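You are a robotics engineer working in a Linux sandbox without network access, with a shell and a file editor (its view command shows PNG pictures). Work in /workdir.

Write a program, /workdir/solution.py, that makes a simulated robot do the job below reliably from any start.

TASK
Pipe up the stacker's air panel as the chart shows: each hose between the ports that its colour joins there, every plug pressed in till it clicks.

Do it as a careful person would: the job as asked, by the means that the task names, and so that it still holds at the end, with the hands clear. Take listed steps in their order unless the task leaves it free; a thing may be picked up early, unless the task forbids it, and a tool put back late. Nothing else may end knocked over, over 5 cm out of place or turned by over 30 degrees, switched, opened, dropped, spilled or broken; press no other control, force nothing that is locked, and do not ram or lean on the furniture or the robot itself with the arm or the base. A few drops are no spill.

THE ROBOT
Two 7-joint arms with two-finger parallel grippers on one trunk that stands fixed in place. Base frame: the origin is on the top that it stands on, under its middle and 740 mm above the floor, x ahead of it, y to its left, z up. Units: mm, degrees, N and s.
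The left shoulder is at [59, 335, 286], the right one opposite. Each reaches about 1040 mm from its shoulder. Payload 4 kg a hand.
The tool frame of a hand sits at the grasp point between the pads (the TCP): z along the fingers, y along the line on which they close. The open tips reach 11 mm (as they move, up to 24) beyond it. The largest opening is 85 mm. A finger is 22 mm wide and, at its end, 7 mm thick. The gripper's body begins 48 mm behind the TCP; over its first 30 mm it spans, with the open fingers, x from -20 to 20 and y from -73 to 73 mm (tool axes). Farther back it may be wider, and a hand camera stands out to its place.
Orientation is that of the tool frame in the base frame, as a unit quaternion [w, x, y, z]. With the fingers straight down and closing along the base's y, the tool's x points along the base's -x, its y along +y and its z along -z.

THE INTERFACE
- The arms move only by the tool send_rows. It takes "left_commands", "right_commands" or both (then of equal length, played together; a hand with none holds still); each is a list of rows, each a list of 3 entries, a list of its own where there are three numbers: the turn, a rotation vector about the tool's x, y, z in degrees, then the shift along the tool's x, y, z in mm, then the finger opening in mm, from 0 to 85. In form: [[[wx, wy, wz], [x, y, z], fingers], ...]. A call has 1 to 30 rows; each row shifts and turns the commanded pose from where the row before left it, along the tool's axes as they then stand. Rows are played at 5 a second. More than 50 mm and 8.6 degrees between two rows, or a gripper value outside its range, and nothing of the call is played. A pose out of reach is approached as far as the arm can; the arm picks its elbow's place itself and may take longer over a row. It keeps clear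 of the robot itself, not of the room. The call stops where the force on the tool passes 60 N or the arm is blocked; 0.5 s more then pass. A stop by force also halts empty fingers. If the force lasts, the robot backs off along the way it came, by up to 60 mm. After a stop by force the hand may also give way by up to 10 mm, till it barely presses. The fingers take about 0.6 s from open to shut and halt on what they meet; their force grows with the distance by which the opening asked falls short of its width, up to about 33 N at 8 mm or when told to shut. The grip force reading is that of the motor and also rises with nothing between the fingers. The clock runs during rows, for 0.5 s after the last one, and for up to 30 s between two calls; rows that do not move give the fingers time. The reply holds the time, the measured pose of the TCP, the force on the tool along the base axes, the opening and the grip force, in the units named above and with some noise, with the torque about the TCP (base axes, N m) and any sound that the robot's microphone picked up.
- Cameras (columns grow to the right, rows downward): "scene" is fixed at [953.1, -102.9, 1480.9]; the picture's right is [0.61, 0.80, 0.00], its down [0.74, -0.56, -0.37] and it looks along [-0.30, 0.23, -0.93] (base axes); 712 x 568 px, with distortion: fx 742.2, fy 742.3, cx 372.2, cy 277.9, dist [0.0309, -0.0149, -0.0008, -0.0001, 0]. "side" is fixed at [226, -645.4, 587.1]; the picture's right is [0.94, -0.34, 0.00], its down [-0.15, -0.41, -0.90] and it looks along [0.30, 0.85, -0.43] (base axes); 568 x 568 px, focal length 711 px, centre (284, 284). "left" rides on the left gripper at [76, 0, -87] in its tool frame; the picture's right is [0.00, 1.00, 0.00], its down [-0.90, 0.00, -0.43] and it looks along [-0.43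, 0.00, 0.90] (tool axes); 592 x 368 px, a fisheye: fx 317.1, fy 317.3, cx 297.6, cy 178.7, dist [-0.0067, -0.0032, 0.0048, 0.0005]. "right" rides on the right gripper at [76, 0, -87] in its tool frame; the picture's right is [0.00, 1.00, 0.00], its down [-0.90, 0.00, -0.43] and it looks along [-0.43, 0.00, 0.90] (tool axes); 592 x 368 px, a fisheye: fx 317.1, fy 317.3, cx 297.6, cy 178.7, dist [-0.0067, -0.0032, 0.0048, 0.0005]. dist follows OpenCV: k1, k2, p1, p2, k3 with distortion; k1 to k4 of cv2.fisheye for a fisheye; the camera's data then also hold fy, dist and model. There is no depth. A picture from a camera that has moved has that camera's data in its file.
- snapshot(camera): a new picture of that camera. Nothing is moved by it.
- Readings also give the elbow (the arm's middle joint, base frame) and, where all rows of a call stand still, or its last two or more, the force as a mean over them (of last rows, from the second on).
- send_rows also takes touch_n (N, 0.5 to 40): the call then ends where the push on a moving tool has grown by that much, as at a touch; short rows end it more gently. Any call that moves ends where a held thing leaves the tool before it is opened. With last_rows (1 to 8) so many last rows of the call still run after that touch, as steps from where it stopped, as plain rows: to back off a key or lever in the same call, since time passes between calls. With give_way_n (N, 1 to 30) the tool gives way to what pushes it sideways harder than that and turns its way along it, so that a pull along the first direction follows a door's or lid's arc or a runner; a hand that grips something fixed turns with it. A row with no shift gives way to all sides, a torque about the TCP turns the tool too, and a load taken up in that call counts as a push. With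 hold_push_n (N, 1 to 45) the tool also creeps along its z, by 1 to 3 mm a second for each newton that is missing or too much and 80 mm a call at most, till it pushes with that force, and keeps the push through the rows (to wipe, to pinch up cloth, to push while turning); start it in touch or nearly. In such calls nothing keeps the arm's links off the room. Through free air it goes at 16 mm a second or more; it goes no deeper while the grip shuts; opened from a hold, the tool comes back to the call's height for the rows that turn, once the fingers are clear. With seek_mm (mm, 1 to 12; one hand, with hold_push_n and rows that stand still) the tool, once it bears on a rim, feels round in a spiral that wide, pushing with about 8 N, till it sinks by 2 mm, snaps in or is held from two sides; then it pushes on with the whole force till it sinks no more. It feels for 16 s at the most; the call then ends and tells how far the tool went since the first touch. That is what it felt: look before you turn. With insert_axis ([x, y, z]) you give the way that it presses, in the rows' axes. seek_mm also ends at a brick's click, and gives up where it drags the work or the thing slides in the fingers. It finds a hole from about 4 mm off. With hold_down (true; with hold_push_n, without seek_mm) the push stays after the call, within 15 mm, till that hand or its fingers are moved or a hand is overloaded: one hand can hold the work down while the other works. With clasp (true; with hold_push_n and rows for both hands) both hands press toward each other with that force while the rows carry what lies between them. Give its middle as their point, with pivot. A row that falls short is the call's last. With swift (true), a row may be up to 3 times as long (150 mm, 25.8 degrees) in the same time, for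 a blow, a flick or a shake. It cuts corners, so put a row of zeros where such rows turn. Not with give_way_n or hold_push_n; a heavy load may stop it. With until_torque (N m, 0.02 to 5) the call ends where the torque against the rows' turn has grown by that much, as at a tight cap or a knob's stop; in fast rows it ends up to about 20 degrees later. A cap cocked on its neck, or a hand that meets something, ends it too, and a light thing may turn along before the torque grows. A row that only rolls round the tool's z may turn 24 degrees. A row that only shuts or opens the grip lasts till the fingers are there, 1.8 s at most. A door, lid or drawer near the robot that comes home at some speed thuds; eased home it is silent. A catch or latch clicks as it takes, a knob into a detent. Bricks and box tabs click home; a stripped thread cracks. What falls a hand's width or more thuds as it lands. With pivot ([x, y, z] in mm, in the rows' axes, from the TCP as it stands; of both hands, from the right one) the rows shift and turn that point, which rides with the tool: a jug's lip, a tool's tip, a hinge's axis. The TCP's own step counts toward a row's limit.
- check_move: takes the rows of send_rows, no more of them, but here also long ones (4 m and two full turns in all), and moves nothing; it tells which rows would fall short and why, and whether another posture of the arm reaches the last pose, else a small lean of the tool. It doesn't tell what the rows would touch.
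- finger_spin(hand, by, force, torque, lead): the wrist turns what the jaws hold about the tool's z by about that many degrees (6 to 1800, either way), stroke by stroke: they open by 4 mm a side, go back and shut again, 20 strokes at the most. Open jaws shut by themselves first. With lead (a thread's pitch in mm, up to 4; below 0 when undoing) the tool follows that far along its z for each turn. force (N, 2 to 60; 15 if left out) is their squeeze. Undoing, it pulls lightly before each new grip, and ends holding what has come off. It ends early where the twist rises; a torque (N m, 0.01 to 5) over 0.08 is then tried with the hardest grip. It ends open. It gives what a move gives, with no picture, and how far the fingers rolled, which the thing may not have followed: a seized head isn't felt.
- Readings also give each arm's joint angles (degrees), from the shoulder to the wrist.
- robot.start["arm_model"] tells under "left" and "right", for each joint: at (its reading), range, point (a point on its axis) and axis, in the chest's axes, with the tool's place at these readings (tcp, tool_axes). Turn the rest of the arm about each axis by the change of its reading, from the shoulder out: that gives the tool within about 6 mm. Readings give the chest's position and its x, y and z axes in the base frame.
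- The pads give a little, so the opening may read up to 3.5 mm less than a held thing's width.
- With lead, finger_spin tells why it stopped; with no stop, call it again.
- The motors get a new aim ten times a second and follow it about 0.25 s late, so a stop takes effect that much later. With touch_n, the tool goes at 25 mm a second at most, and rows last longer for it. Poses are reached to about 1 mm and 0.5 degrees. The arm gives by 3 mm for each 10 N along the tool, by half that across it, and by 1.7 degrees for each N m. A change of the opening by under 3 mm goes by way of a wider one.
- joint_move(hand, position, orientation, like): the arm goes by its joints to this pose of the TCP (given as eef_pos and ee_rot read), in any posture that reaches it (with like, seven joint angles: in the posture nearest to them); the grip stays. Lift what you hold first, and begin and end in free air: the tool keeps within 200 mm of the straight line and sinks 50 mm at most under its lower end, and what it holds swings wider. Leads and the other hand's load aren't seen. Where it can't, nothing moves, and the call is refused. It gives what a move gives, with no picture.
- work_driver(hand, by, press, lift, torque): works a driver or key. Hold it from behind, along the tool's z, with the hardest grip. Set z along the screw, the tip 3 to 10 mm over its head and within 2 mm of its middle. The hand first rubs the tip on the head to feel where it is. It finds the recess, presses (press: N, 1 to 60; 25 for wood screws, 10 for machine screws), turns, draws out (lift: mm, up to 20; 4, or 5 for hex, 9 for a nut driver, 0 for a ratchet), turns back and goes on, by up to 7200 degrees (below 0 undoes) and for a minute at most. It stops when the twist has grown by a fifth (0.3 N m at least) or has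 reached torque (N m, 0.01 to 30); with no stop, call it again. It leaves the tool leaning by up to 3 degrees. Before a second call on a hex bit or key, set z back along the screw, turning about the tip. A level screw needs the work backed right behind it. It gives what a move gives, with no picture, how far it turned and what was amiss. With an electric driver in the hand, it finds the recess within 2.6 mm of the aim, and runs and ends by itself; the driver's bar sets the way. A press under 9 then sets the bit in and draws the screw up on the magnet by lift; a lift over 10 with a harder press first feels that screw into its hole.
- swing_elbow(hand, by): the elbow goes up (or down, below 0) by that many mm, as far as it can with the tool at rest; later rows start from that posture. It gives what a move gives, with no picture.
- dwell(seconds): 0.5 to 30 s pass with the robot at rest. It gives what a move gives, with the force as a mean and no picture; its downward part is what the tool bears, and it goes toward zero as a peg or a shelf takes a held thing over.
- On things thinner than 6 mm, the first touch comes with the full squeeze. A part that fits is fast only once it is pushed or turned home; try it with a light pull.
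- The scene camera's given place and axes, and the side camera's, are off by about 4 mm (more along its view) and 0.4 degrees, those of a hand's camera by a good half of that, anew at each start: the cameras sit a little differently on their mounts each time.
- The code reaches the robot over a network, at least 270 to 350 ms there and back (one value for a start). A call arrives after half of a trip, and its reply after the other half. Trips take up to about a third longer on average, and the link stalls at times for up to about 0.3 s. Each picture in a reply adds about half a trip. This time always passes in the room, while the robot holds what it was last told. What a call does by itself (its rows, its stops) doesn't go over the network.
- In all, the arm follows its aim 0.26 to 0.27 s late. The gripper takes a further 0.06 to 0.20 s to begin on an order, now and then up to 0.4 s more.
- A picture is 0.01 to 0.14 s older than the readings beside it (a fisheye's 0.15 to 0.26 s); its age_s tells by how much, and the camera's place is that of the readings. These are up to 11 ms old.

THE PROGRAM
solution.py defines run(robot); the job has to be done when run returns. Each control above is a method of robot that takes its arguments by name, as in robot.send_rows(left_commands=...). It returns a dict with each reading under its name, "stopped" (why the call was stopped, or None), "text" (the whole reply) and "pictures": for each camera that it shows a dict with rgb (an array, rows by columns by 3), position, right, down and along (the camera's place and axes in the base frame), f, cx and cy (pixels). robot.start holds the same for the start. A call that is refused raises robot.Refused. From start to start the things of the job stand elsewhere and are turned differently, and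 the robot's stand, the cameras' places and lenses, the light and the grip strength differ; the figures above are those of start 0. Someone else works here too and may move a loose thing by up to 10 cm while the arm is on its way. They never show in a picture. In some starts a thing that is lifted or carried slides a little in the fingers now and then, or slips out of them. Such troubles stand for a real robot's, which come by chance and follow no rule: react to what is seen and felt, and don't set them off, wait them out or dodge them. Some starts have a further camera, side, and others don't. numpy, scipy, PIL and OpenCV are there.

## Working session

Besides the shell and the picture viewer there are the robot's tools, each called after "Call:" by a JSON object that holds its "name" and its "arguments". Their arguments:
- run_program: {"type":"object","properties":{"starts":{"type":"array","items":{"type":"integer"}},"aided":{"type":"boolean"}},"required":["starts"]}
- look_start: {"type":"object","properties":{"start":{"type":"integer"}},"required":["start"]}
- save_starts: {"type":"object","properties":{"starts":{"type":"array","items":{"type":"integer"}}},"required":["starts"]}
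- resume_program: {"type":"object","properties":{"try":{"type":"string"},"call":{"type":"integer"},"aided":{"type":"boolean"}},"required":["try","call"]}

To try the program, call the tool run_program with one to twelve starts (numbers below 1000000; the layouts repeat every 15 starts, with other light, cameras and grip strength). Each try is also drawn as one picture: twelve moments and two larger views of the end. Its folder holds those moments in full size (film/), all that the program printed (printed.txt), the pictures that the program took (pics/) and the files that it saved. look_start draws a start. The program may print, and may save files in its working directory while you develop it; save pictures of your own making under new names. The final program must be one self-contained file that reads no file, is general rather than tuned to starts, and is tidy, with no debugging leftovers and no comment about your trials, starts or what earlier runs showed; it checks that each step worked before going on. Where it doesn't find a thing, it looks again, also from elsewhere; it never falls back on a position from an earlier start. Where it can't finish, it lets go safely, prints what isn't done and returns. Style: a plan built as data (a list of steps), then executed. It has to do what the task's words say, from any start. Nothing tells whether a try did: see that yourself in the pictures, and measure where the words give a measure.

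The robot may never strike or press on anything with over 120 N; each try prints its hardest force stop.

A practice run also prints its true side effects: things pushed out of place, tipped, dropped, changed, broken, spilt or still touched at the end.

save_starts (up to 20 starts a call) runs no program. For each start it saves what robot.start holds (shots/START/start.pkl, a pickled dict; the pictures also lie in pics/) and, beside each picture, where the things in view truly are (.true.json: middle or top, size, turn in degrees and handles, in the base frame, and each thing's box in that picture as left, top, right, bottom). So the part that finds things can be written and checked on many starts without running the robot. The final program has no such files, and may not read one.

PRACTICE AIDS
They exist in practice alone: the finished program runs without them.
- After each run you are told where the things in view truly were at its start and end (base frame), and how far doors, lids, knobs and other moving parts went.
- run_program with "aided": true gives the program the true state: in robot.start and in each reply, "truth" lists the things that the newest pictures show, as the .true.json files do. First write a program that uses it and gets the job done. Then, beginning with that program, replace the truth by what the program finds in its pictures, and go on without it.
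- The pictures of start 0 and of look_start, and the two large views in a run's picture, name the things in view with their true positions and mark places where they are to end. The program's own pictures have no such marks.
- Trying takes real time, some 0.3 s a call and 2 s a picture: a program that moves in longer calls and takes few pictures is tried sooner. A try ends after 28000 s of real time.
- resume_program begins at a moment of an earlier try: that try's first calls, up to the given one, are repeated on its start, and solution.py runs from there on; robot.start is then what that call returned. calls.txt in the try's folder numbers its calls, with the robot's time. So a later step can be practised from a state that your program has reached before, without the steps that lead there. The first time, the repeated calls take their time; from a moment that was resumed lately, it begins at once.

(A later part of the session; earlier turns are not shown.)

```bash
cd /workdir/dev; wc -l src/*; cat src/70_plan.py
```

```text
    45 src/00_head.py
    42 src/05_things.py
   145 src/10_geom.py
   137 src/20_arm.py
   295 src/30_room.py
   152 src/40_view.py
   126 src/45_panel.py
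    86 src/48_outline.py
   151 src/50_plugs.py
    86 src/55_seek.py
    71 src/57_trace.py
    94 src/60_rig.py
   218 src/65_route.py
   612 src/70_plan.py
   270 src/75_watch.py
   379 src/80_job.py
  2909 total
# ---------------------------------------------------------------- choosing how to hold and seat a plug

TILTS = np.arange(35.0, 76.0, 10.0)   # of the fingers toward the nipple, from square to the plug
PICK_TILTS = 3                        # of these, so many suit a plug that lies on the bench
ROLLS = np.arange(0.0, 360.0, 15.0)   # the sides of a plug that the hand may come from
BENDS = (-102.0, 102.0)               # from that side round to the other plug, as a hose hangs if it isn't twisted
NARROW_OPENING, OPENING, WIDE_OPENING = 23.0, 32.0, 48.0
HOVER = NIPPLE_LENGTH + 12.0          # over its seat, where a plug is held before it is pressed in
LIFT = 165.0                          # at which a hose hangs free of the panel from a plug that is held nipple down
BACKS = (0, 18, 45, 75, 105)          # how far behind a plug its hose may be held to move it
HURDLE_GAPS = np.array([12, 30, 55])  # by which a plug's middle may pass over another hose
HASTES = np.array([1, 0.45, 2.2])     # for a plug that turns evenly, early or late on its way
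STAGING_COST = 14.0                   # of laying a hose out anew before it is picked up
TANGLE_COST = 60.0                    # of lifting a hose so that it brings another one along
PAUSE_COST = 3.0                      # of leaving a hose half fitted for a while
HAND_COSTS = np.array([0.0, 2.0])


def grip_pose(tilt, depth, side=1, back=0.0):
    """The tool in a plug's frame; side 1 has the camera at the nipple's end.

    The pads' tips go this deep past the axis and stay 4 mm short of the port, or that much farther back.
    """
    t = np.radians(np.asarray(tilt, float))[..., None]
    z, along = np.cos(t) * [-1, 0, 0] + np.sin(t) * UP, np.sin(t) * [1, 0, 0] + np.cos(t) * UP
    place = np.where(t < 0, -2.0, SLEEVE_HALF - 4 - 22 * np.cos(t)).clip(-9) - np.asarray(back)[..., None]
    corner = np.multiply.outer(depth, [-1, 0, 0]) + place * UP
    return Pose(corner + np.where(t < 0, -11, 11) * along - 23.5 * z, frame(z, np.asarray(side)[..., None] * along))


def grip_depth(plug):
    return 7.0 if plug.lying else 9.5


def cheapest(costs, most):
    """The indices of the lowest costs that aren't blocked, lowest first."""
    order = np.argsort(costs, None)[:most]
    return zip(*np.unravel_index(order[costs.ravel()[order] < BLOCKED], costs.shape))


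def strain(swing, twist, side):
    """The cost of swinging an arch round its seated plug, and of turning the other plug beyond that.

    The hand starts at this angle from under the arch; if it is turned past there, the hose is wound round it.
    """
    return 3 * (swing / 100) ** 4 + 3 * (twist / 90) ** 2 + 3 * (twist / 110) ** 6 + 80 * (side * (side + twist) < 0)


def at_angles(costs, angles):
    """Costs that are given at even steps round the compass, for these angles."""
    return np.interp(angles, np.linspace(0, 360, len(costs), endpoint=False), costs, period=360)


@dataclass
class Handling:
    """One way to take a plug and bring it somewhere."""
    hand: str
    plug: Plug
    start: Pose             # the plug's frame as it is taken
    grip: Pose              # the tool in that frame
    way: list               # the frames that it then passes in straight lines
    cost: float
    end: Pose               # the plug's frame where it is let go
    port: str = None        # None if it is only set down elsewhere
    bend: float = None      # for a hose that is to hang free: the compass angle from the frame's x to the other plug
    back: float = 0.0       # how far behind the plug its hose is held
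    prospects: dict = None  # for a first plug, by port: the costs of its rolls and of the other plug's landings
    stands: tuple = None    # postures to come in from, with their costs and tool poses


class Planner:
    """Weighs the ways to hold plugs, by hand, tilt and roll, against what is in the way."""

    def __init__(self, rig, room, pilot):
        self.rig, self.room, self.pilot = rig, room, pilot
        self.shunned = []  # tool poses of handlings that failed
        self.staged = {colour: [] for colour in COLOURS}  # where each hose has been laid out
        self.kept = {}
        self.pauses = {}   # for a hose that waits half fitted: its first port, and the hose that is fitted meanwhile

    def hard_cost(self, tools, opening=OPENING):
        """The cost of the hand's nearness to bench, panel, chart and robot."""
        spheres = hand_spheres(opening)
        points = tools.points(spheres[:, :3])
        bench = self.room.bench_gap(points) - spheres[:, 3]
        pads, rest = bench[..., :PADS].min(-1), bench[..., PADS:].min(-1)
        blocks = np.where(points[..., :PADS, 2] > 16, bench[..., :PADS], np.inf).min(-1)
        far = (self.room.far_gap(points) - spheres[:, 3]).min(-1)
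        cost = 2 * shortfall(pads, 3) + 9 * shortfall(blocks, 4) + 10 * shortfall(rest, 14) + 14 * shortfall(far, 45)
        return cost + BLOCKED * ((pads < -1.5) | (rest < 1) | (far < 8))

    @staticmethod
    def soft_cost(tools, cloud, lifts=(45, 90, 145, 205)):
        """The cost of the hand's nearness to hoses at these poses, as it backs off, and above them."""
        spheres = hand_spheres(OPENING)
        ways = [tools.backed(back) for back in (0, 35, 70)] + [tools.shifted(lift * UP) for lift in lifts]
        touch = np.max([cloud.cost(way.points(spheres[:, :3]), spheres[:, 3], 14).clip(0, 30) for way in ways[:4]], 0)
        return touch + snag_cost(np.min([cloud.clearance(way) for way in ways], 0))

    def reach_costs(self, tools):
        """The cost of the best posture of each arm for each pose."""
        costs = np.full((len(HANDS), len(tools.p)), BLOCKED)
        for cost, hand in zip(costs, HANDS):
            index, q = self.rig.arms[hand].postures(tools)
            np.minimum.at(cost, index, self.pilot.posture_cost(hand, q, hoses=False))
            cost += self.stretch_cost(hand, tools).clip(0, 15)
        return costs + HAND_COSTS[:, None]

    def rate(self, tools, own, clouds):
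        """Costs by (what is in the way, hand, pose): first what is always there, then each cloud."""
        costs = np.zeros((1 + len(clouds), len(HANDS), len(tools.p)))
        costs[0] = self.hard_cost(tools) + sum(
            8 * shortfall(norm(tools.p - old.p) / 40 + norm(turn_of(old.R.T @ tools.R)) / 50, 1) for old in self.shunned)
        free = np.flatnonzero(costs[0, 0] < BLOCKED)
        costs[0][:, free] += self.reach_costs(tools[free])
        free = np.flatnonzero(costs[0].min(0) < BLOCKED)
        if len(free):
            costs[0][:, free] += self.soft_cost(tools[free], own, [])
            for cost, cloud in zip(costs[1:], clouds):
                cost[:, free] = self.soft_cost(tools[free], cloud)
        return costs

    def holds(self, plug, hose, clouds):
        """The costs of holding this plug of this hose, by (what is in the way, hand, tilt, roll)."""
        tilt, roll = grid(TILTS, ROLLS)
        tools = plug.frames(roll) * grip_pose(tilt, grip_depth(plug))
        costs = self.rate(tools, Cloud(hose.beads(plug)), clouds)
        costs[0] += np.abs(tilt - 52) / 12 + (4 * (wrap(roll) / 15) ** 2 if plug.middle[2] < 20 and plug.lying else 0)
        for anchor in hose.seated:
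            if anchor is not plug and not plug.lying:
                costs[0] += 30 * ramp(np.abs(wrap(roll - bearing(anchor.middle - plug.middle))), 58, 25)
        return costs.reshape(costs.shape[:2] + (len(TILTS), len(ROLLS)))

    def rough_holds(self, plug, hose):
        """Ways to take a plug, or its hose behind it, only to move it: frames, grips, how far behind, and costs by hand."""
        found = []
        for back in BACKS[:2] if hose.traced is None else BACKS:
            straight = hose.straightened(plug, back)
            height = straight.at(-back)[2] - self.room.ground(straight.at(-back))
            low = straight.lying and height < 14
            tilt, side, roll = grid([-60, -45, -30, -15, 15, 35, 55], [1, -1], [-12, 0, 12] if low else ROLLS[::2])
            depth = np.clip(height - 1, 2, 10) if back else grip_depth(plug)
            starts, grips = straight.frames(roll), grip_pose(tilt, np.full(len(tilt), depth), side, back)
            costs = self.rate(starts * grips, Cloud(hose.beads(plug, back)), [self.pilot.cloud]).sum(0)
            costs += np.abs(wrap(roll)) / (4 if low else 40) * straight.lying + 0.5 * (side < 0) + 4 * (back > 0) + back / 20
            found.append((starts, grips, np.full(len(tilt), back), costs + 20 * ramp(plug.match, 0.65, 0.4)))
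        starts, grips, backs, costs = zip(*found)
        return Pose.joined(starts), Pose.joined(grips), np.concatenate(backs), np.concatenate(costs, 1)

    def openings(self, work):
        """The openings with which to try reaching for a plug in turn: a narrow one fits between close neighbours."""
        pads, hose = hand_spheres(OPENING)[:PADS], self.room.hoses[work.plug.colour]
        others = Cloud(self.room.cloud(hose.colour).beads, hose.beads(work.plug, work.back))
        crowded = others.cost((work.start * work.grip).points(pads[:, :3]), pads[:, 3], 3) > 1.5
        return [NARROW_OPENING] if crowded else [OPENING, NARROW_OPENING]

    def hanging(self, seated, azimuth):
        """The hose as it stands when one plug is seated and the arch points this way."""
        place = seated.middle * [1, 1, 0] + ARCH_SPAN * heading(azimuth)
        place = place + (self.room.ground(place) + SLEEVE_HALF + NIPPLE_LENGTH) * UP
        return Hose(seated.colour, [seated, Plug(seated.colour, place, -UP, GUESSED)])

    def landing_costs(self, port):
        """By compass angle from a first plug in this port: the risk that the other one lands on or against something."""
        azimuth, off, span = grid(ROLLS, [-6, 0, 6], ARCH_SPAN + np.array([-9, 0, 9]))
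        places = self.room.port(port) * [1, 1, 0] + span[:, None] * heading(azimuth + off) + 31 * UP
        gaps = np.minimum(self.room.bench_gap(places) / 14, self.room.far_gap(places) / 35 + 0.34) - SLEEVE_RADIUS / 14
        return 20 * shortfall(gaps.clip(0), 1).reshape(len(ROLLS), -1).mean(1)

    def sweep_cost(self, points):
        """The cost of what a hose that hangs through these points comes near, other than the bench and the panel."""
        return 2 * shortfall(self.room.far_gap(points).min(-1).clip(-30) - 10, 50) + 2 * self.pilot.cloud.cost(points, 12, 35).clip(0, 3)

    @staticmethod
    def drape_cost(work, tools):
        """The cost of tool poses in which the hose that hangs from the fingers would fall over the hand."""
        frames = tools * work.grip.inverse()
        in_tool = (hang(frames, work.bend)[..., 3:, :] - tools.p[..., None, :]) @ tools.R
        draped = ramp((in_tool @ HAND_HULL[:, :3].T + HAND_HULL[:, 3]).max(-1).min(-1), 10, -25)
        return 3 * draped + ramp(frames.R[..., 2, 0], -0.1, -0.7) + ramp(frames.R[..., 2, 2], 0.3, 0.9)

    def load_cost(self, work, tools):
        """The cost of tool poses by what becomes of the hose that hangs from the fingers."""
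        points = hang(tools * work.grip.inverse(), work.bend)
        dragged = shortfall(self.room.bench_gap(points).min(-1).clip(-25), 25)
        overboard = ramp(self.room.edge_gap(points).mean(-1), 60, -30)
        return self.sweep_cost(points) + self.drape_cost(work, tools) + dragged + 0.6 * overboard + 0.15 * ramp(tools.p[..., 2], 250, 600)

    def hoists(self, work, place, laying):
        """Frames at which a hose hangs just free of the bench, to lift it to from this frame or to lay it down from; with costs."""
        share, inward, more = grid([0, 0.35, 0.7, 1], [0, 70, 140], [0, 60])
        tipped = turn(share[:, None] * turn_of(self.upright(place.R[:, 2]))) @ place.R
        drop = hang(Pose(0 * tipped[..., 0], tipped), work.bend)[:, -1]
        shift = inward[:, None] * unit((self.rig.arms[work.hand].shoulder - place.p) * [1, 1, 0])
        if laying:
            shift = 0.6 * shift + place.R @ [0, -np.sign(work.bend) * (HAIRPIN_WIDTH + 7), 30] - drop
        tops = Pose((place.p + shift) * [1, 1, 0] + (22 + more - drop[:, 2])[:, None] * UP, tipped)
        way = Pose.joined([place.toward(tops[i], [0.25, 0.5, 0.75, 1]) for i in range(len(share))])
        tools, spheres = way * work.grip, hand_spheres(16)
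        costs = (self.hard_cost(tools, 16) + self.stretch_cost(work.hand, tools, 0) + snag_cost(self.pilot.cloud.clearance(tools))
                 + self.pilot.cloud.cost(tools.points(spheres[:, :3]), spheres[:, 3], 14))
        swept = hang(way, work.bend)
        costs += 3 * self.sweep_cost(np.where(swept[..., 2:] > 25, swept, way.p[:, None] + 25 * UP))
        costs = costs.reshape(len(share), -1).max(1) + 6 * self.load_cost(work, tops * work.grip)
        if laying:
            return tops, costs + inward / 15 + more / 60 + 2 * share
        hose = self.room.hoses[work.plug.colour]
        tangled = 2 * bool(hose.under) or self.pilot.cloud.cost(hose.curve(), HOSE_RADIUS, 6) > 0.5
        return tops, costs + inward / 45 + (tangled * (10 * share + 3 * (more == 0)) if tangled else 0.5 * share + more / 60)

    def arch(self, colour):
        """The hose as it will stand in the end."""
        return Cloud(Hose(colour, [self.room.seated(colour, port) for port in self.room.hoses[colour].ports]).beads())

    def half_arch(self, colour, port):
        """The hose as it stands with one plug in this port and the other away from the panel's middle."""
        seated = self.room.seated(colour, port)
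        return Cloud(self.hanging(seated, bearing(seated.middle - self.room.panel.points(PANEL_MIDDLE))).beads())

    def landed_costs(self, seated, clouds):
        """The costs of taking a first plug's partner, by (what is in the way, where it lands, hand, tilt, roll)."""
        landings = []
        for azimuth in ROLLS[::2]:
            hose = self.hanging(seated, azimuth)
            costs = self.holds(hose.plugs[1], hose, clouds)
            drop = np.concatenate([hose.curve()[8::2], hose.plugs[1].middle + np.arange(0, 260, 20)[:, None] * UP])
            costs[0] += 12 * shortfall(self.room.far_gap(drop).min(), 45)
            costs[1:] += np.reshape([4 * cloud.cost(drop, 8, 30) for cloud in clouds], (-1, 1, 1, 1))
            landings.append(costs)
        return np.stack(landings, 1)

    def carry_costs(self, a, b, clouds):
        """The costs of bringing that partner to seat b, by (what is in the way, where it lands, hand, tilt, roll, new roll)."""
        share, out = np.array([0.2, 0.5, 0.8]), (b.middle - a.middle) * [1, 1, 0]
        swing = wrap(bearing(out) - ROLLS[::2])[:, None]
        places = (ARCH_SPAN + share * (norm(out) - ARCH_SPAN))[:, None] * heading(ROLLS[::2, None] + share * swing)
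< truncated lines 255-409 >
....array([6, 0, 0, 0]) + 4 * self.load_cost(work, tops * work.grip)
        else:
            tops, costs = self.hoists(work, end, True)
        found = [(q[:0], np.zeros(0), (tops * work.grip)[:0])]
        for i, in cheapest(costs, 5 if len(q) else 0):
            postures, strains = self.pilot.trace(work.hand, q, [end * work.grip, tops[i] * work.grip])
            found.append((postures, strains + costs[i], Pose.joined([tops[i] * work.grip] * len(q))))
        postures, costs, tools = zip(*found)
        return np.concatenate(postures), np.concatenate(costs), Pose.joined(tools)

    def best(self, options, most):
        """The cheapest of the first few handlings once their postures are worked out, or None."""
        best = None
        for tried, option in enumerate(options):
            limit = BLOCKED if best is None else best.cost
            if best is not None and tried >= most:
                break
            if option.cost < limit - 1 and self.complete(option).cost < limit:
                best = option
        return best

    def first_plug(self, hose, fussy):
        """How to seat one plug of a hose that lies loose; None if it can't be or, when fussy, is better laid out anew."""
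        self.pilot.take_stock(carried=hose.colour)
        prospects = self.outlook(hose)
        (picks, rolls), burdens = self.pick_costs(hose), self.burden_costs(hose)
        seatings = self.seating_costs(prospects)
        costs = seatings + (picks + burdens - burdens.min())[:, None, ..., None]
        costs[costs > seatings[..., :PICK_TILTS, :].min() + (STAGING_COST if fussy else 60)] = BLOCKED

        def options():
            for end, i, bend, hand, tilt, roll in cheapest(costs, 40):
                plug, port = hose.plugs[end], list(prospects)[i]
                start, seat = plug.frames(rolls[end][hand, tilt]), self.room.seated(hose.colour, port).frames(ROLLS[roll])
                yield Handling(HANDS[hand], plug, start, grip_pose(TILTS[tilt], grip_depth(plug)), [],
                               costs[end, i, bend, hand, tilt, roll], seat, port, BENDS[bend],
                               prospects={name: (first[hand, tilt], finish) for name, (first, finish) in prospects.items()})

        return self.best(options(), 9)

    def turn_to_land(self, work, reluctance, unease):
        """Chooses a held first plug's port and roll anew for where the other plug is; tells whether they change.

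        Reluctance is the cost of any change, unease that of staying about as it is.
        """
        rolls, ports = np.arange(0.0, 360.0, 5.0), list(work.prospects)
        change = np.abs(wrap(rolls - bearing(work.end.R[:, 0])))
        costs = np.array([at_angles(first, rolls) + at_angles(finish, rolls + work.bend) + change / 40 + reluctance * (change > 1)
                          + (4 + reluctance if port != work.port else unease * shortfall(change, 45))
                          for port, (first, finish) in work.prospects.items()])

        def option(i, j):
            seat = self.room.seated(work.plug.colour, ports[i]).frames(rolls[j])
            flight = self.flight_costs(work, self.rig.joints(work.hand)[None], *self.over(work, seat)[:2])[0]
            return costs[i, j] + flight / 2, ports[i], seat

        stay = ports.index(work.port), change.argmin()
        better = [(i, j) for i, j in cheapest(costs, 60) if costs[i, j] < costs[stay]]
        options = [option(*stay)] + [option(i, j) for i, j in better[:3] + better[3::5]]
        best = min(options, key=lambda found: found[0])
        if best is not options[0]:
            _, work.port, work.end = best
        return best is not options[0]

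    @staticmethod
    def upright(axis):
        """The least turn that stands a plug with this axis on its nipple."""
        return turn(unit(np.cross(axis, -UP)) * angle_between(axis, -UP))

    def second_plug(self, hose, fussy):
        """How to seat the plug that hangs from the arch; None if it can't be or, when fussy, is better stood elsewhere."""
        port = next(port for port in hose.ports if port != hose.seated[0].port)
        self.pilot.take_stock(carried=hose.colour)
        anchor, plug, seated = hose.seated[0], hose.loose[0], self.room.seated(hose.colour, port)
        takes = self.holds(plug, hose, [self.pilot.cloud]).sum(0)
        seats = self.holds(seated, Hose(hose.colour, [anchor, seated]), [self.pilot.cloud]).sum(0)
        starts, ends = plug.frames(ROLLS), seated.frames(ROLLS)
        swing = wrap(bearing(seated.middle - anchor.middle) - bearing(plug.middle - anchor.middle))
        rolls = bearing(apply(self.upright(plug.axis), starts.R[..., 0]))[:, None]
        twist, side = wrap(ROLLS - rolls - swing), wrap(rolls - bearing(anchor.middle - plug.middle))
        costs = takes[..., None] + seats[:, :, None] + strain(swing, twist, side)
        if fussy and costs.min() > self.finish_costs(hose).min() + takes.min().clip(0, 5) + 2 * STAGING_COST:
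            return None

        def options():
            for hand, tilt, i, j in cheapest(costs, 60):
                grip = grip_pose(TILTS[tilt], grip_depth(plug))
                way, cost = self.way_round(HANDS[hand], anchor, starts[i], ends[j], swing + twist[i, j], grip)
                yield Handling(HANDS[hand], plug, starts[i], grip, way, costs[hand, tilt, i, j] + cost, ends[j], port)

        return self.best(options(), 14)

    def pressing(self, hose, plug):
        """How to take a seated plug to press it once more, or None."""
        self.pilot.take_stock(carried=hose.colour)
        costs, seats = self.holds(plug, hose, [self.pilot.cloud]).sum(0), plug.frames(ROLLS)
        return self.best((Handling(HANDS[hand], plug, seats[roll], grip_pose(TILTS[tilt], grip_depth(plug), back=3), [seats[roll]],
                                   costs[hand, tilt, roll], seats[roll], plug.port) for hand, tilt, roll in cheapest(costs, 30)), 6)

    def finish_costs(self, hose):
        """The cost of seating a hose's second plug, by the compass angle at which it would stand from the first."""
        return self.outlook(hose)[hose.seated[0].port][1]

    def badly_placed(self, hose):
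        """Whether the plug that hangs from the arch is worth standing elsewhere."""
        self.pilot.take_stock(carried=hose.colour)
        costs = self.finish_costs(hose)
        return at_angles(costs, bearing(hose.loose[0].middle - hose.seated[0].middle)) > costs.min() + 1.5 * STAGING_COST

    def shifting(self, hose):
        """How to take the plug that hangs from the arch out of a bad place and stand it in a better one, or None."""
        self.pilot.take_stock(carried=hose.colour)
        anchor, plug = hose.seated[0], hose.loose[0]
        swings = wrap(ROLLS - bearing(plug.middle - anchor.middle))
        landings = self.finish_costs(hose) + np.abs(swings) / 15
        starts, grips, backs, takes = self.rough_holds(plug, hose)
        options = []
        for (hand, i), (j,) in itertools.product(cheapest(takes, 6), cheapest(landings, 3)):
            yaws = swings[j] + np.array([0, -40, 40])
            ends = Pose(np.tile(self.hanging(anchor, ROLLS[j]).plugs[1].middle, (len(yaws), 1)),
                        spin(UP, yaws) @ self.upright(starts.R[i, :, 2]) @ starts.R[i])
            costs = self.rate(ends * grips[i], Cloud(), [self.pilot.cloud]).sum(0)[hand] + [0, 3, 3]
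            for k, in cheapest(costs, 1):
                way, cost = self.way_round(HANDS[hand], anchor, starts[i], ends[k], yaws[k], grips[i])
                options.append(Handling(HANDS[hand], plug, starts[i], grips[i], way, takes[hand, i] + landings[j] + costs[k] + cost,
                                        ends[k], back=backs[i]))
        return self.best(sorted(options, key=lambda option: option.cost), 6)

    def way_round(self, hand, anchor, start, seat, yaw, grip):
        """The best way for a plug round the hose's seated end to just over its new seat, and its cost."""
        share, spheres, others = np.linspace(0, 1, 7), hand_spheres(16), self.pilot.cloud
        own = Cloud(Hose(anchor.colour, [anchor]).beads(anchor), Hose(anchor.colour, [anchor]).beads()[:30])
        out = [(pose.p - anchor.middle) * [1, 1, 0] for pose in (start, seat)]
        angle = bearing(out[0]) + share * wrap(bearing(out[1]) - bearing(out[0]))
        tipped = turn(ramp(share, -0.1, 0.6)[:, None] * turn_of(turn(-yaw * UP) @ seat.R @ start.R.T)) @ start.R
        best, hurdle = (None, np.inf), others.hurdle(anchor.middle, seat.p)
        heights = hurdle + HURDLE_GAPS if hurdle > 100 else [115, 160, 205, 245, 280]
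        for height, bulge, haste, ends in zip(*grid(heights, [0, -25, 45, 90], HASTES, [0.85, 0.55])):
            radius = norm(out[0]) + share * (norm(out[1]) - norm(out[0])) + bulge * np.sin(np.pi * share)
            level = np.maximum(height * np.array([ends, ends + 0.3, 1, 1, 1, ends + 0.3, ends]).clip(0, 1), max(start.p[2], seat.p[2]) + 40)
            taut = np.hypot(radius, 1.25 * (level - anchor.middle[2])).max()
            cost = 15 * ramp(taut, 240, 320) ** 2 + height / 200 + abs(bulge) / 200 + 0.5 * (haste != 1) + 1.5 * (ends < 0.8)
            if taut > 320 or cost > best[1]:
                continue
            places = anchor.middle * [1, 1, 0] + radius[:, None] * heading(angle) + level[:, None] * UP
            way = [Pose(p, R) for p, R in zip(places, spin(UP, yaw * share ** haste) @ tipped)] + [seat.shifted(HOVER * UP)]
            frames = steps_through([start, *way], 22, 15)[1:]
            tools = frames * grip
            points = tools.points(spheres[:, :3])
            touch = (2 * others.cost(frames.points([[0, 0, s] for s in (20, 0, -25, -60)]), 7, 25)
                     + sum(cloud.cost(points, spheres[:, 3], 14) + snag_cost(cloud.clearance(tools)) for cloud in (others, own)))
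            cost += touch.max() + self.hard_cost(tools[2:], 16).max() + self.stretch_cost(hand, tools, 0).max()
            best = min(best, (way, cost), key=lambda found: found[1])
        return best

    def wishes(self, hose, side):
        """The best ways to pick up a hose that is laid by a plug from which it turns to this side.

        Each is the hand, the tool's pose in that plug's frame and the cost of the rest.
        """
        costs = self.seating_costs(self.outlook(hose)).min((0, 4))[..., :PICK_TILTS]
        places = [Pose(plug.middle, np.eye(3)) for plug in Hose.laid(hose.colour, Pose(0 * UP, np.eye(3)), side).plugs]
        wishes = [(HANDS[hand], places[end] * grip_pose(TILTS[tilt], 7.0), costs[side ^ end, hand, tilt] + 3 * end)
                  for end, hand, tilt in np.ndindex(costs.shape)]
        wishes.sort(key=lambda wish: wish[2])
        return [wish for wish in wishes[:6] if wish[2] < wishes[0][2] + 20]

    def places(self, plug, hose, side):
        """Frames in which this plug could lie on the bench for its hose to be picked up well, and their costs."""
        place, wishes = Pose(SLEEVE_RADIUS * UP, frame([1, 0, 0], UP)), self.wishes(hose, side)
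        laid = Hose.laid(hose.colour, place, side)
        shape = place.local(np.concatenate([laid.curve()[::3]] + [end.at(np.array([22, -12])) for end in laid.plugs]))
        x, y, yaw = grid(np.arange(-390, 391, 30), np.arange(-390, 391, 30), ROLLS)
        frames = Pose(plug.middle * [1, 1, 0] + np.stack([x, y, SLEEVE_RADIUS + 0 * x], -1), frame(heading(yaw), UP))
        points = frames.points(shape) * [1, 1, 0] + SLEEVE_RADIUS * UP
        outside = self.room.outside(points).max(-1)
        frames, points, outside = (v[outside < 40] for v in (frames, points, outside))
        body = frames.points([[0, 0, 24], [0, 0, 0], [0, 0, -35]])
        ground = self.room.ground(frames.points([(0, y, z) for y in (-28, 28) for z in (-35, 0, 35)]))
        costs = (4 * ramp(outside, 0, 40) + 10 * shortfall(self.room.bench_gap(points + 22 * UP).min(-1), 24)
                 + 20 * shortfall(self.room.far_gap(points).min(-1), 50) + self.pilot.cloud.cost(points, 4, 20).clip(0, 4)
                 + 8 * self.pilot.cloud.cost(body, 10, 25) + 12 * shortfall(self.room.edge_gap(points).min(-1) - 15, 45)
                 + BLOCKED * (self.room.edge_gap(points).min(-1) < 25) + BLOCKED * (ground.max(-1) > 0))
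        costs += norm(frames.p - plug.middle) / 130 + angle_between(frames.R[..., 2], plug.axis) / 80
        costs += sum(7 * shortfall(norm(frames.p - place), 300) for place in self.staged[plug.colour])
        rest = np.array([cost + 2 * self.stretch_cost(hand, frames * tool) for hand, tool, cost in wishes])
        keep = np.argsort(costs + rest.min(0))[:400]
        frames, costs = frames[keep], costs[keep] + np.min(
            [cost[keep] + 2 * self.rate(frames[keep] * tool, Cloud(), [self.pilot.cloud]).sum(0)[HANDS.index(hand)]
             for (hand, tool, _), cost in zip(wishes, rest)], 0)
        return frames[costs < BLOCKED], costs[costs < BLOCKED]

    def stretch_cost(self, hand, tools, lift=LIFT):
        """A quick estimate of how far an arm must stretch to reach these poses and lift from them."""
        spare = np.minimum(self.rig.arms[hand].spare(tools), self.rig.arms[hand].spare(tools.shifted(lift * UP)))
        return 7 * shortfall(spare, 60) + BLOCKED * (spare < LEAST_SPARE)

    def put_downs(self, frames, costs, hand, grip, most):
        """The best frames in which to let a plug go at these places, its nipple dipped if need be, with their costs."""
        place, dip = grid(np.arange(len(costs)), [0, 15, 30])
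        ends = frames[place] * Pose(dip[:, None] * [0.27, 0, 0], spin(np.array([0, -1.0, 0]), dip))
        total = costs[place] + dip / 15 + self.stretch_cost(hand, ends * grip)
        keep = np.argsort(total)[:200]
        total = total[keep] + self.rate(ends[keep] * grip, Cloud(), [self.pilot.cloud]).sum(0)[HANDS.index(hand)]
        return [(ends[keep[i]], total[i]) for i, in cheapest(total, most)]

    def staging(self, hose):
        """How to lay a hose out anew so that it can be picked up at a useful tilt, or None."""
        self.pilot.take_stock(carried=hose.colour)
        options = []
        for plug in hose.plugs:
            starts, grips, backs, takes = self.rough_holds(plug, hose)
            frames, costs = self.places(plug, hose, hose.side(plug))
            costs += 15 * shortfall(norm(frames.p - plug.middle) + angle_between(frames.R[..., 2], plug.axis), 90)
            costs += TANGLE_COST * self.room.burden(hose, plug)
            for hand, i in cheapest(takes, 6 if len(costs) else 0):
                options += [Handling(HANDS[hand], plug, starts[i], grips[i], [], takes[hand, i] + cost, end,
                                     bend=BENDS[hose.side(plug)], back=backs[i])
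                            for end, cost in self.put_downs(frames, costs, HANDS[hand], grips[i], 9)[::3]]
        return self.best(sorted(options, key=lambda option: option.cost), 10)
```

```bash
cd /workdir/dev; cat src/80_job.py
```

```text
# ---------------------------------------------------------------- the job

PATIENCE = 3000.0  # the time after which no step is tried again


class Job:
    """Fits the hoses with the hand that the scout uses."""

    def __init__(self, robot):
        self.rig, self.room = Rig(robot), Room()
        self.pilot = Pilot(self.rig, self.room)
        self.planner = Planner(self.rig, self.room, self.pilot)
        self.scout = Scout(self.rig, self.room, self.pilot)
        self.tried = None  # the handling under way, as it was planned
        self.work = None   # the same while the fingers are at the plug, with the grip as it was found to be
        self.misses = dict.fromkeys(COLOURS, 0)   # how often in a row the fingers didn't get a plug
        self.tangles = dict.fromkeys(COLOURS, 0)  # how often a hose was laid down again as it didn't hang free

    @property
    def hand(self):
        return self.scout.hand

    @property
    def overdue(self):
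        return self.rig.now["time"] > PATIENCE

    @property
    def holding(self):
        if self.work is None or self.rig.opening[self.hand] > 0:
            return False
        return (13.5 if self.work.port else 1.5) < self.rig.width(self.hand) < 17.5

    @property
    def held(self):
        """The frame of the plug in the fingers."""
        return self.rig.pose(self.hand) * self.work.grip.inverse()

    def take(self, option):
        """Closes the fingers on a plug, after a last look at it from close by."""
        rig, hand, hose = self.rig, option.hand, self.room.hoses[option.plug.colour]
        self.tried = option
        self.misses[hose.colour] += 1
        self.scout.use(hand)
        if abs(rig.width(hand) - OPENING) > 3:
            rig.stay(hand, opening=OPENING)
        self.pilot.take_stock(hand)
        self.pilot.travel(hand, *option.stands)
        tool = option.start * option.grip
        away = rig.pose(hand).p - tool.p
        if norm(away) > 100 and rig.move(hand, tool.shifted(75 * unit(away)), mm=10, touch_n=8):
            raise Setback(f"the hand met something on its way to the {hose.colour} plug")
        plug = option.plug if option.plug.port else self.last_look(hose, option.plug)
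        if option.back > ROOT_LENGTH:
            trace_hose(self.scout.views[-6:], hose)
        straight = hose.straightened(plug, option.back)
        if norm(straight.at(-option.back) - option.start.points([0, 0, -option.back])) > 25:
            raise Setback(f"the {hose.colour} hose isn't where it was")
        place = Pose(straight.middle, frame(straight.axis, option.start.R[:, 0]))
        if option.back and option.start.points([0, 0, -option.back])[2] < 20:
            place = place.shifted(((option.start * option.grip).p - (place * option.grip).p) * UP)
        self.work = replace(option, plug=plug, start=place)
        self.reach_in(place * option.grip, self.planner.openings(self.work))
        rig.stay(hand, opening=0)
        if not self.holding:
            raise Setback(f"the fingers closed to {rig.width(hand):.0f} mm, not on the {hose.colour} plug")
        self.misses[hose.colour] = 0
        inside, flat = rig.pose(hand).inverse() * place, np.array([1, 0, 1])
        self.work.grip = Pose(inside.p * flat, frame(inside.R[:, 2] * flat, inside.R[:, 0] * flat)).inverse()

    def last_look(self, hose, expected):
        """The plug as it is seen now; one that hangs from an arch may be hidden, as long as it isn't seen elsewhere."""
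        seen = self.scout.refresh(hose)
        plug = min(seen, key=lambda plug: norm(plug.middle - expected.middle), default=None)
        if (plug and norm(plug.middle - expected.middle) < 14 and angle_between(plug.axis, expected.axis) < 16
                and (len(plug.views) > 1 or plug.flat)):
            return plug
        if hose.seated and not any(plug.match > CLEAR_MATCH for plug in seen):
            hose.plugs = hose.seated + [expected]
            return expected
        raise Setback(f"the {hose.colour} plug isn't where it was")

    def reach_in(self, tool, openings):
        """Brings the open fingers round a plug, with one opening after the other, and at last shoves a close neighbour aside."""
        rig, hand = self.rig, self.hand
        near = tool.shifted(22 * unit(rig.pose(hand).p - tool.p))

        def short():
            return norm(rig.pose(hand).p - tool.p)

        for opening in openings:
            if not rig.move(hand, near, mm=8, opening=opening, touch_n=12):
                rig.move(hand, tool, mm=4, touch_n=6 if opening == OPENING else 10)
            if short() < 4.3:
                return
        if short() < 13 and self.work.plug.lying:
            rig.stay(hand, opening=OPENING + 4)
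            rig.move(hand, tool, mm=3, touch_n=6)
        if short() >= 4.3:
            raise Setback(f"the fingers met something on their way to the {self.work.plug.colour} plug")

    def carry(self, *frames, **options):
        """Takes the held plug straight through these frames."""
        stopped = self.rig.move(self.hand, *(pose * self.work.grip for pose in frames), **options)
        if stopped or not self.holding:
            raise Setback(f"carrying the {self.work.plug.colour} plug failed: {stopped or 'it left the fingers'}")

    def fly(self):
        """Takes the held plug, with the whole hose hanging from it, to high over where it is to end."""
        self.pilot.take_stock(self.hand, self.work.plug.colour)
        self.pilot.travel(self.hand, *self.planner.over(self.work), functools.partial(self.planner.load_cost, self.work))
        if not self.holding:
            raise Setback(f"the {self.work.plug.colour} plug left the fingers")

    def turn_for(self, other, above, reluctance, unease=0):
        """Flies a held first plug from this frame to a better way of seating it, if its partner's place calls for one; tells so."""
        work = self.work
        if other is not None:
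            work.bend = wrap(bearing(other.middle - self.held.p) - bearing(self.held.R[:, 0]))
        port, end = work.port, work.end
        if not self.planner.turn_to_land(work, reluctance, unease):
            return False
        self.carry(above, mm=12)
        try:
            self.fly()
        except Unreachable:
            work.port, work.end = port, end
            self.fly()
        return True

    def line_up(self):
        """Brings a first plug to just over its port, turned so that the other plug comes down on free ground."""
        work, colour = self.work, self.work.plug.colour
        self.fly()
        for _ in range(3):
            hanging = self.scout.hanging(colour, self.held.p)
            if not self.turn_for(hanging, self.held, 0.4):
                break
        doubtful = not hanging and self.tangles[colour] < 2
        if doubtful and self.rig.weigh(self.hand) > 1.35 * HOSE_WEIGHT:
            self.tangles[colour] += 1
            raise Setback(f"something hangs on the {colour} hose")
        for attempt in range(3):
            above = self.held
            self.carry(work.end.shifted(HOVER * UP), mm=12)
            landed = self.scout.partner(colour, self.held.p, 45)
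            if doubtful and not landed:
                self.tangles[colour] += 1
                self.carry(above, mm=12)
                raise Setback(f"the other end of the {colour} hose doesn't hang free")
            perched = landed and (landed.middle[2] > 39 or angle_between(landed.axis, -UP) > 28)
            if not landed or not self.turn_for(landed, above, 6 if attempt < 2 else BLOCKED, 14 * perched):
                break

    def push_home(self, aim, seek):
        """From just over its port, presses the held plug in at this frame, harder and harder; tells whether it clicked."""
        rig, hand, work, snaps = self.rig, self.hand, self.work, self.rig.snaps

        def height():
            return self.held.p[2] - aim.p[2]

        def hopeful():
            return rig.snaps == snaps and self.holding and norm((self.held.p - aim.p)[:2]) < 10.5

        def press():
            for push in (16, 22, 28):
                if hopeful() and height() > -5:
                    on_rim = height() > (NIPPLE_LENGTH - 3.5 if push == 16 else 5)
                    rig.press(hand, push, seek if on_rim else None)
            rig.press(hand, 2)

        rig.move(hand, aim.shifted((NIPPLE_LENGTH + 4) * UP) * work.grip, mm=4, touch_n=8)
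        rig.move(hand, aim.shifted(3 * UP) * work.grip, mm=2, touch_n=5)
        press()
        if hopeful() and -5 < height() < 5 and norm((self.held.p - aim.p)[:2]) < 5:
            self.grip_higher()
            press()
        return rig.snaps > snaps

    def grip_higher(self):
        """Takes a new hold farther up a plug that is nearly home, as the pads may be resting on the port."""
        rig, hand, work = self.rig, self.hand, self.work
        rig.stay(hand, opening=NARROW_OPENING)
        rig.move(hand, work.end.shifted(7 * UP) * work.grip, mm=3, touch_n=8)
        rig.stay(hand, opening=0)
        work.grip = work.end.shifted(2 * UP).inverse() * rig.pose(hand)

    def press_in(self):
        """Seats the plug that is held just over its port, and lets go of it."""
        work, hose = self.work, self.room.hoses[self.work.plug.colour]
        for seek, nearer in ((5, 0), (6, 5), (9, 0)):
            clicked = self.push_home(work.end.shifted(nearer * work.end.R[:, 0]), seek)
            if clicked or not self.holding:
                break
            self.carry(self.held.shifted(NIPPLE_LENGTH * UP), work.end.shifted(HOVER * UP), mm=3)
        else:
            raise Setback(f"the {hose.colour} plug didn't click into {work.port}")
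        plug = self.room.seated(hose.colour, work.port)
        hose.plugs = [plug] + hose.seated if hose.seated else self.planner.hanging(plug, bearing(work.end.R[:, 0]) + work.bend).plugs
        hose.path = None
        self.let_go(OPENING)
        if not clicked or self.scout.gaping(self.scout.look(), plug):
            plug.port, plug.match = None, GUESSED
            raise Setback(f"the {hose.colour} plug isn't in {work.port}")

    def set_down(self, end):
        """Lowers the held plug to this frame, or till it rests on something, and lets go of it."""
        self.rig.move(self.hand, end * self.work.grip, mm=4, touch_n=5)
        hose, plug = self.room.hoses[self.work.plug.colour], self.work.plug
        if hose.seated:
            hose.plugs, hose.path = hose.seated + [Plug(hose.colour, end.p, end.R[:, 2], GUESSED)], None
        elif end is not self.work.start:
            lying = Pose(end.p * [1, 1, 0] + SLEEVE_RADIUS * UP, frame(end.R[:, 2] * [1, 1, 0], UP))
            hose.plugs, hose.path = Hose.laid(hose.colour, lying, int(self.work.bend > 0)).plugs, None
            self.planner.staged[hose.colour].append(end.p)
        self.let_go(WIDE_OPENING if plug.lying and not hose.seated else OPENING)

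    def let_go(self, opening):
        self.work = self.tried = None
        self.scout.views = []
        self.rig.stay(self.hand, opening=opening)
        self.pilot.back_off(self.hand)

    def shift(self, move):
        self.take(move)
        self.carry(*move.way, mm=12)
        if move.bend is not None:
            self.fly()
            self.carry(move.end.shifted(14 * UP), mm=12)
        self.set_down(move.end)

    def prepare(self, hose, plan, remedy):
        """Finds a hose's loose plugs and a good way to seat one, first moving it as the remedy says if there is none."""
        for attempt in range(4):
            self.scout.locate(hose)
            option = plan(hose, fussy=attempt < 2)
            if attempt == 3 or option is not None and self.misses[hose.colour] % 4 < 2:
                break
            move = remedy(hose)
            if move is None:
                option = option or plan(hose, fussy=False)
                break
            self.shift(move)
        if option is None:
            raise Stuck(f"no {hose.colour} plug can be taken as it lies")
        return option

    def seat_first(self, hose):
        self.take(self.prepare(hose, self.planner.first_plug, self.planner.staging))
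        self.carry(*self.work.way, mm=15)
        self.line_up()
        self.press_in()

    def seat_second(self, hose):
        self.take(self.prepare(hose, self.planner.second_plug, self.planner.shifting))
        self.carry(self.work.start.shifted(15 * UP), mm=8)
        self.carry(*self.work.way, mm=10, touch_n=9)
        self.press_in()
        trace_hose([self.scout.look(), self.scout.scene()], hose)

    def press_again(self, hose, plug):
        option = self.planner.pressing(hose, plug)
        if option is None:
            raise Stuck(f"the plug in {plug.port} may be unlatched, and can't be reached")
        self.take(option)
        for push in (16, 22, 2):
            self.rig.press(self.hand, push)
        plug.tugged = False
        self.let_go(OPENING)

    def stand_aside(self, hose):
        """Sees to it that the loose plug of a hose that is to wait stands out of the way."""
        self.scout.locate(hose)
        move = self.planner.shifting(hose) if self.planner.badly_placed(hose) else None
        if move is not None:
            self.shift(move)
            self.scout.locate(hose)

    def fit(self, colour, plugs=2):
        """Goes on with a hose till so many of its plugs are seated."""
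        hose = self.room.hoses[colour]
        if self.rig.pops:
            self.scout.check_ports()
        if plugs == 2:
            self.planner.pauses.pop(colour, None)
        if not hose.seated:
            self.seat_first(hose)
        if len(hose.seated) < 2:
            self.seat_second(hose) if plugs == 2 else self.stand_aside(hose)
        for plug in hose.seated:
            if plug.tugged and plugs == 2:
                self.press_again(hose, plug)

    def put_back(self):
        """Takes a held second plug back the way it came."""
        work = self.work
        passed = work.way[:np.argmin([norm(pose.p - self.held.p) for pose in [work.start, *work.way]])]
        if passed:
            self.carry(*passed[::-1], work.start.shifted(HOVER * UP), mm=12)
        self.set_down(work.start)

    def lay_down(self):
        """Lays a hose that is held by one plug on a free part of the bench."""
        work, hose = self.work, self.room.hoses[self.work.plug.colour]
        if norm(self.held.p - work.start.p) < 30:
            return self.set_down(work.start)
        self.rig.move(self.hand, self.rig.pose(self.hand).shifted(max(0, LIFT + 45 - self.held.p[2]) * UP), mm=15)
        self.pilot.take_stock(carried=hose.colour)
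        places = self.planner.places(work.plug, hose, int(work.bend > 0))
        for end, _ in self.planner.put_downs(*places, self.hand, work.grip, 30)[::3]:
            work.end, work.port = end, None
            with contextlib.suppress(Unreachable):
                self.fly()
                self.carry(end.shifted(14 * UP), mm=12)
                return self.set_down(end)

    def recover(self):
        """Frees the hand after a setback, and no longer trusts what was known of the hose's loose plugs."""
        if self.tried is None:
            return
        hose, grip = self.room.hoses[self.tried.plug.colour], self.tried.grip
        self.planner.shunned += [self.tried.start * grip] + ([self.work.end * grip] if self.holding else [])
        self.tried = None
        if self.holding and not self.work.plug.port:
            with contextlib.suppress(Setback):
                self.put_back() if hose.seated else self.lay_down()
        if self.holding and not hose.seated:
            tool = self.rig.pose(self.hand)
            self.rig.move(self.hand, tool.shifted(-tool.p[2] * UP), mm=5, touch_n=4)
        hose.plugs = hose.seated + [Plug(hose.colour, plug.middle, plug.axis, GUESSED) for plug in hose.loose]
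        if self.work is not None:
            self.let_go(OPENING)

    def clear_hands(self):
        self.pilot.park(self.hand)


@dataclass
class Step:
    what: str
    action: object
    arguments: tuple = ()
    tries: int = 3


def execute(job, plan):
    """Does the steps in turn, each again after a setback; returns those that stay undone."""
    undone = []
    for step in plan:
        for attempt in itertools.count(1):
            try:
                step.action(*step.arguments)
                break
            except Setback as setback:
                print(f"{step.what}: {setback}")
                with contextlib.suppress(Setback):
                    job.recover()
                if attempt == step.tries or isinstance(setback, Stuck) or job.overdue:
                    undone.append(step.what)
                    break
    return undone


def run(robot):
    job = Job(robot)
    scout, hoses = job.scout, job.room.hoses
    for step in [Step("find the panel", scout.find_panel), Step("read the chart", scout.read_chart),
                 Step("survey the ports", scout.survey_ports), Step("find the hoses", scout.find_hoses)]:
        if execute(job, [step]):
            print(f"Not done: no hose is fitted, as the robot couldn't {step.what}.")
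            return
    turns = job.planner.order()
    for _ in range(4):
        execute(job, [Step(f"fit the {colour} hose", job.fit, (colour, plugs), tries=6) for colour, plugs in turns]
                + [Step("check the ports", scout.check_ports)])
        turns = [(colour, 2) for colour, hose in hoses.items() if not hose.fitted]
        if not turns or job.overdue:
            break
    undone = [f"fit the {colour} hose" for colour, _ in turns] + execute(job, [Step("clear the hands", job.clear_hands)])
    print("Not done: " + "; ".join(undone) if undone else "All hoses are in.")
```

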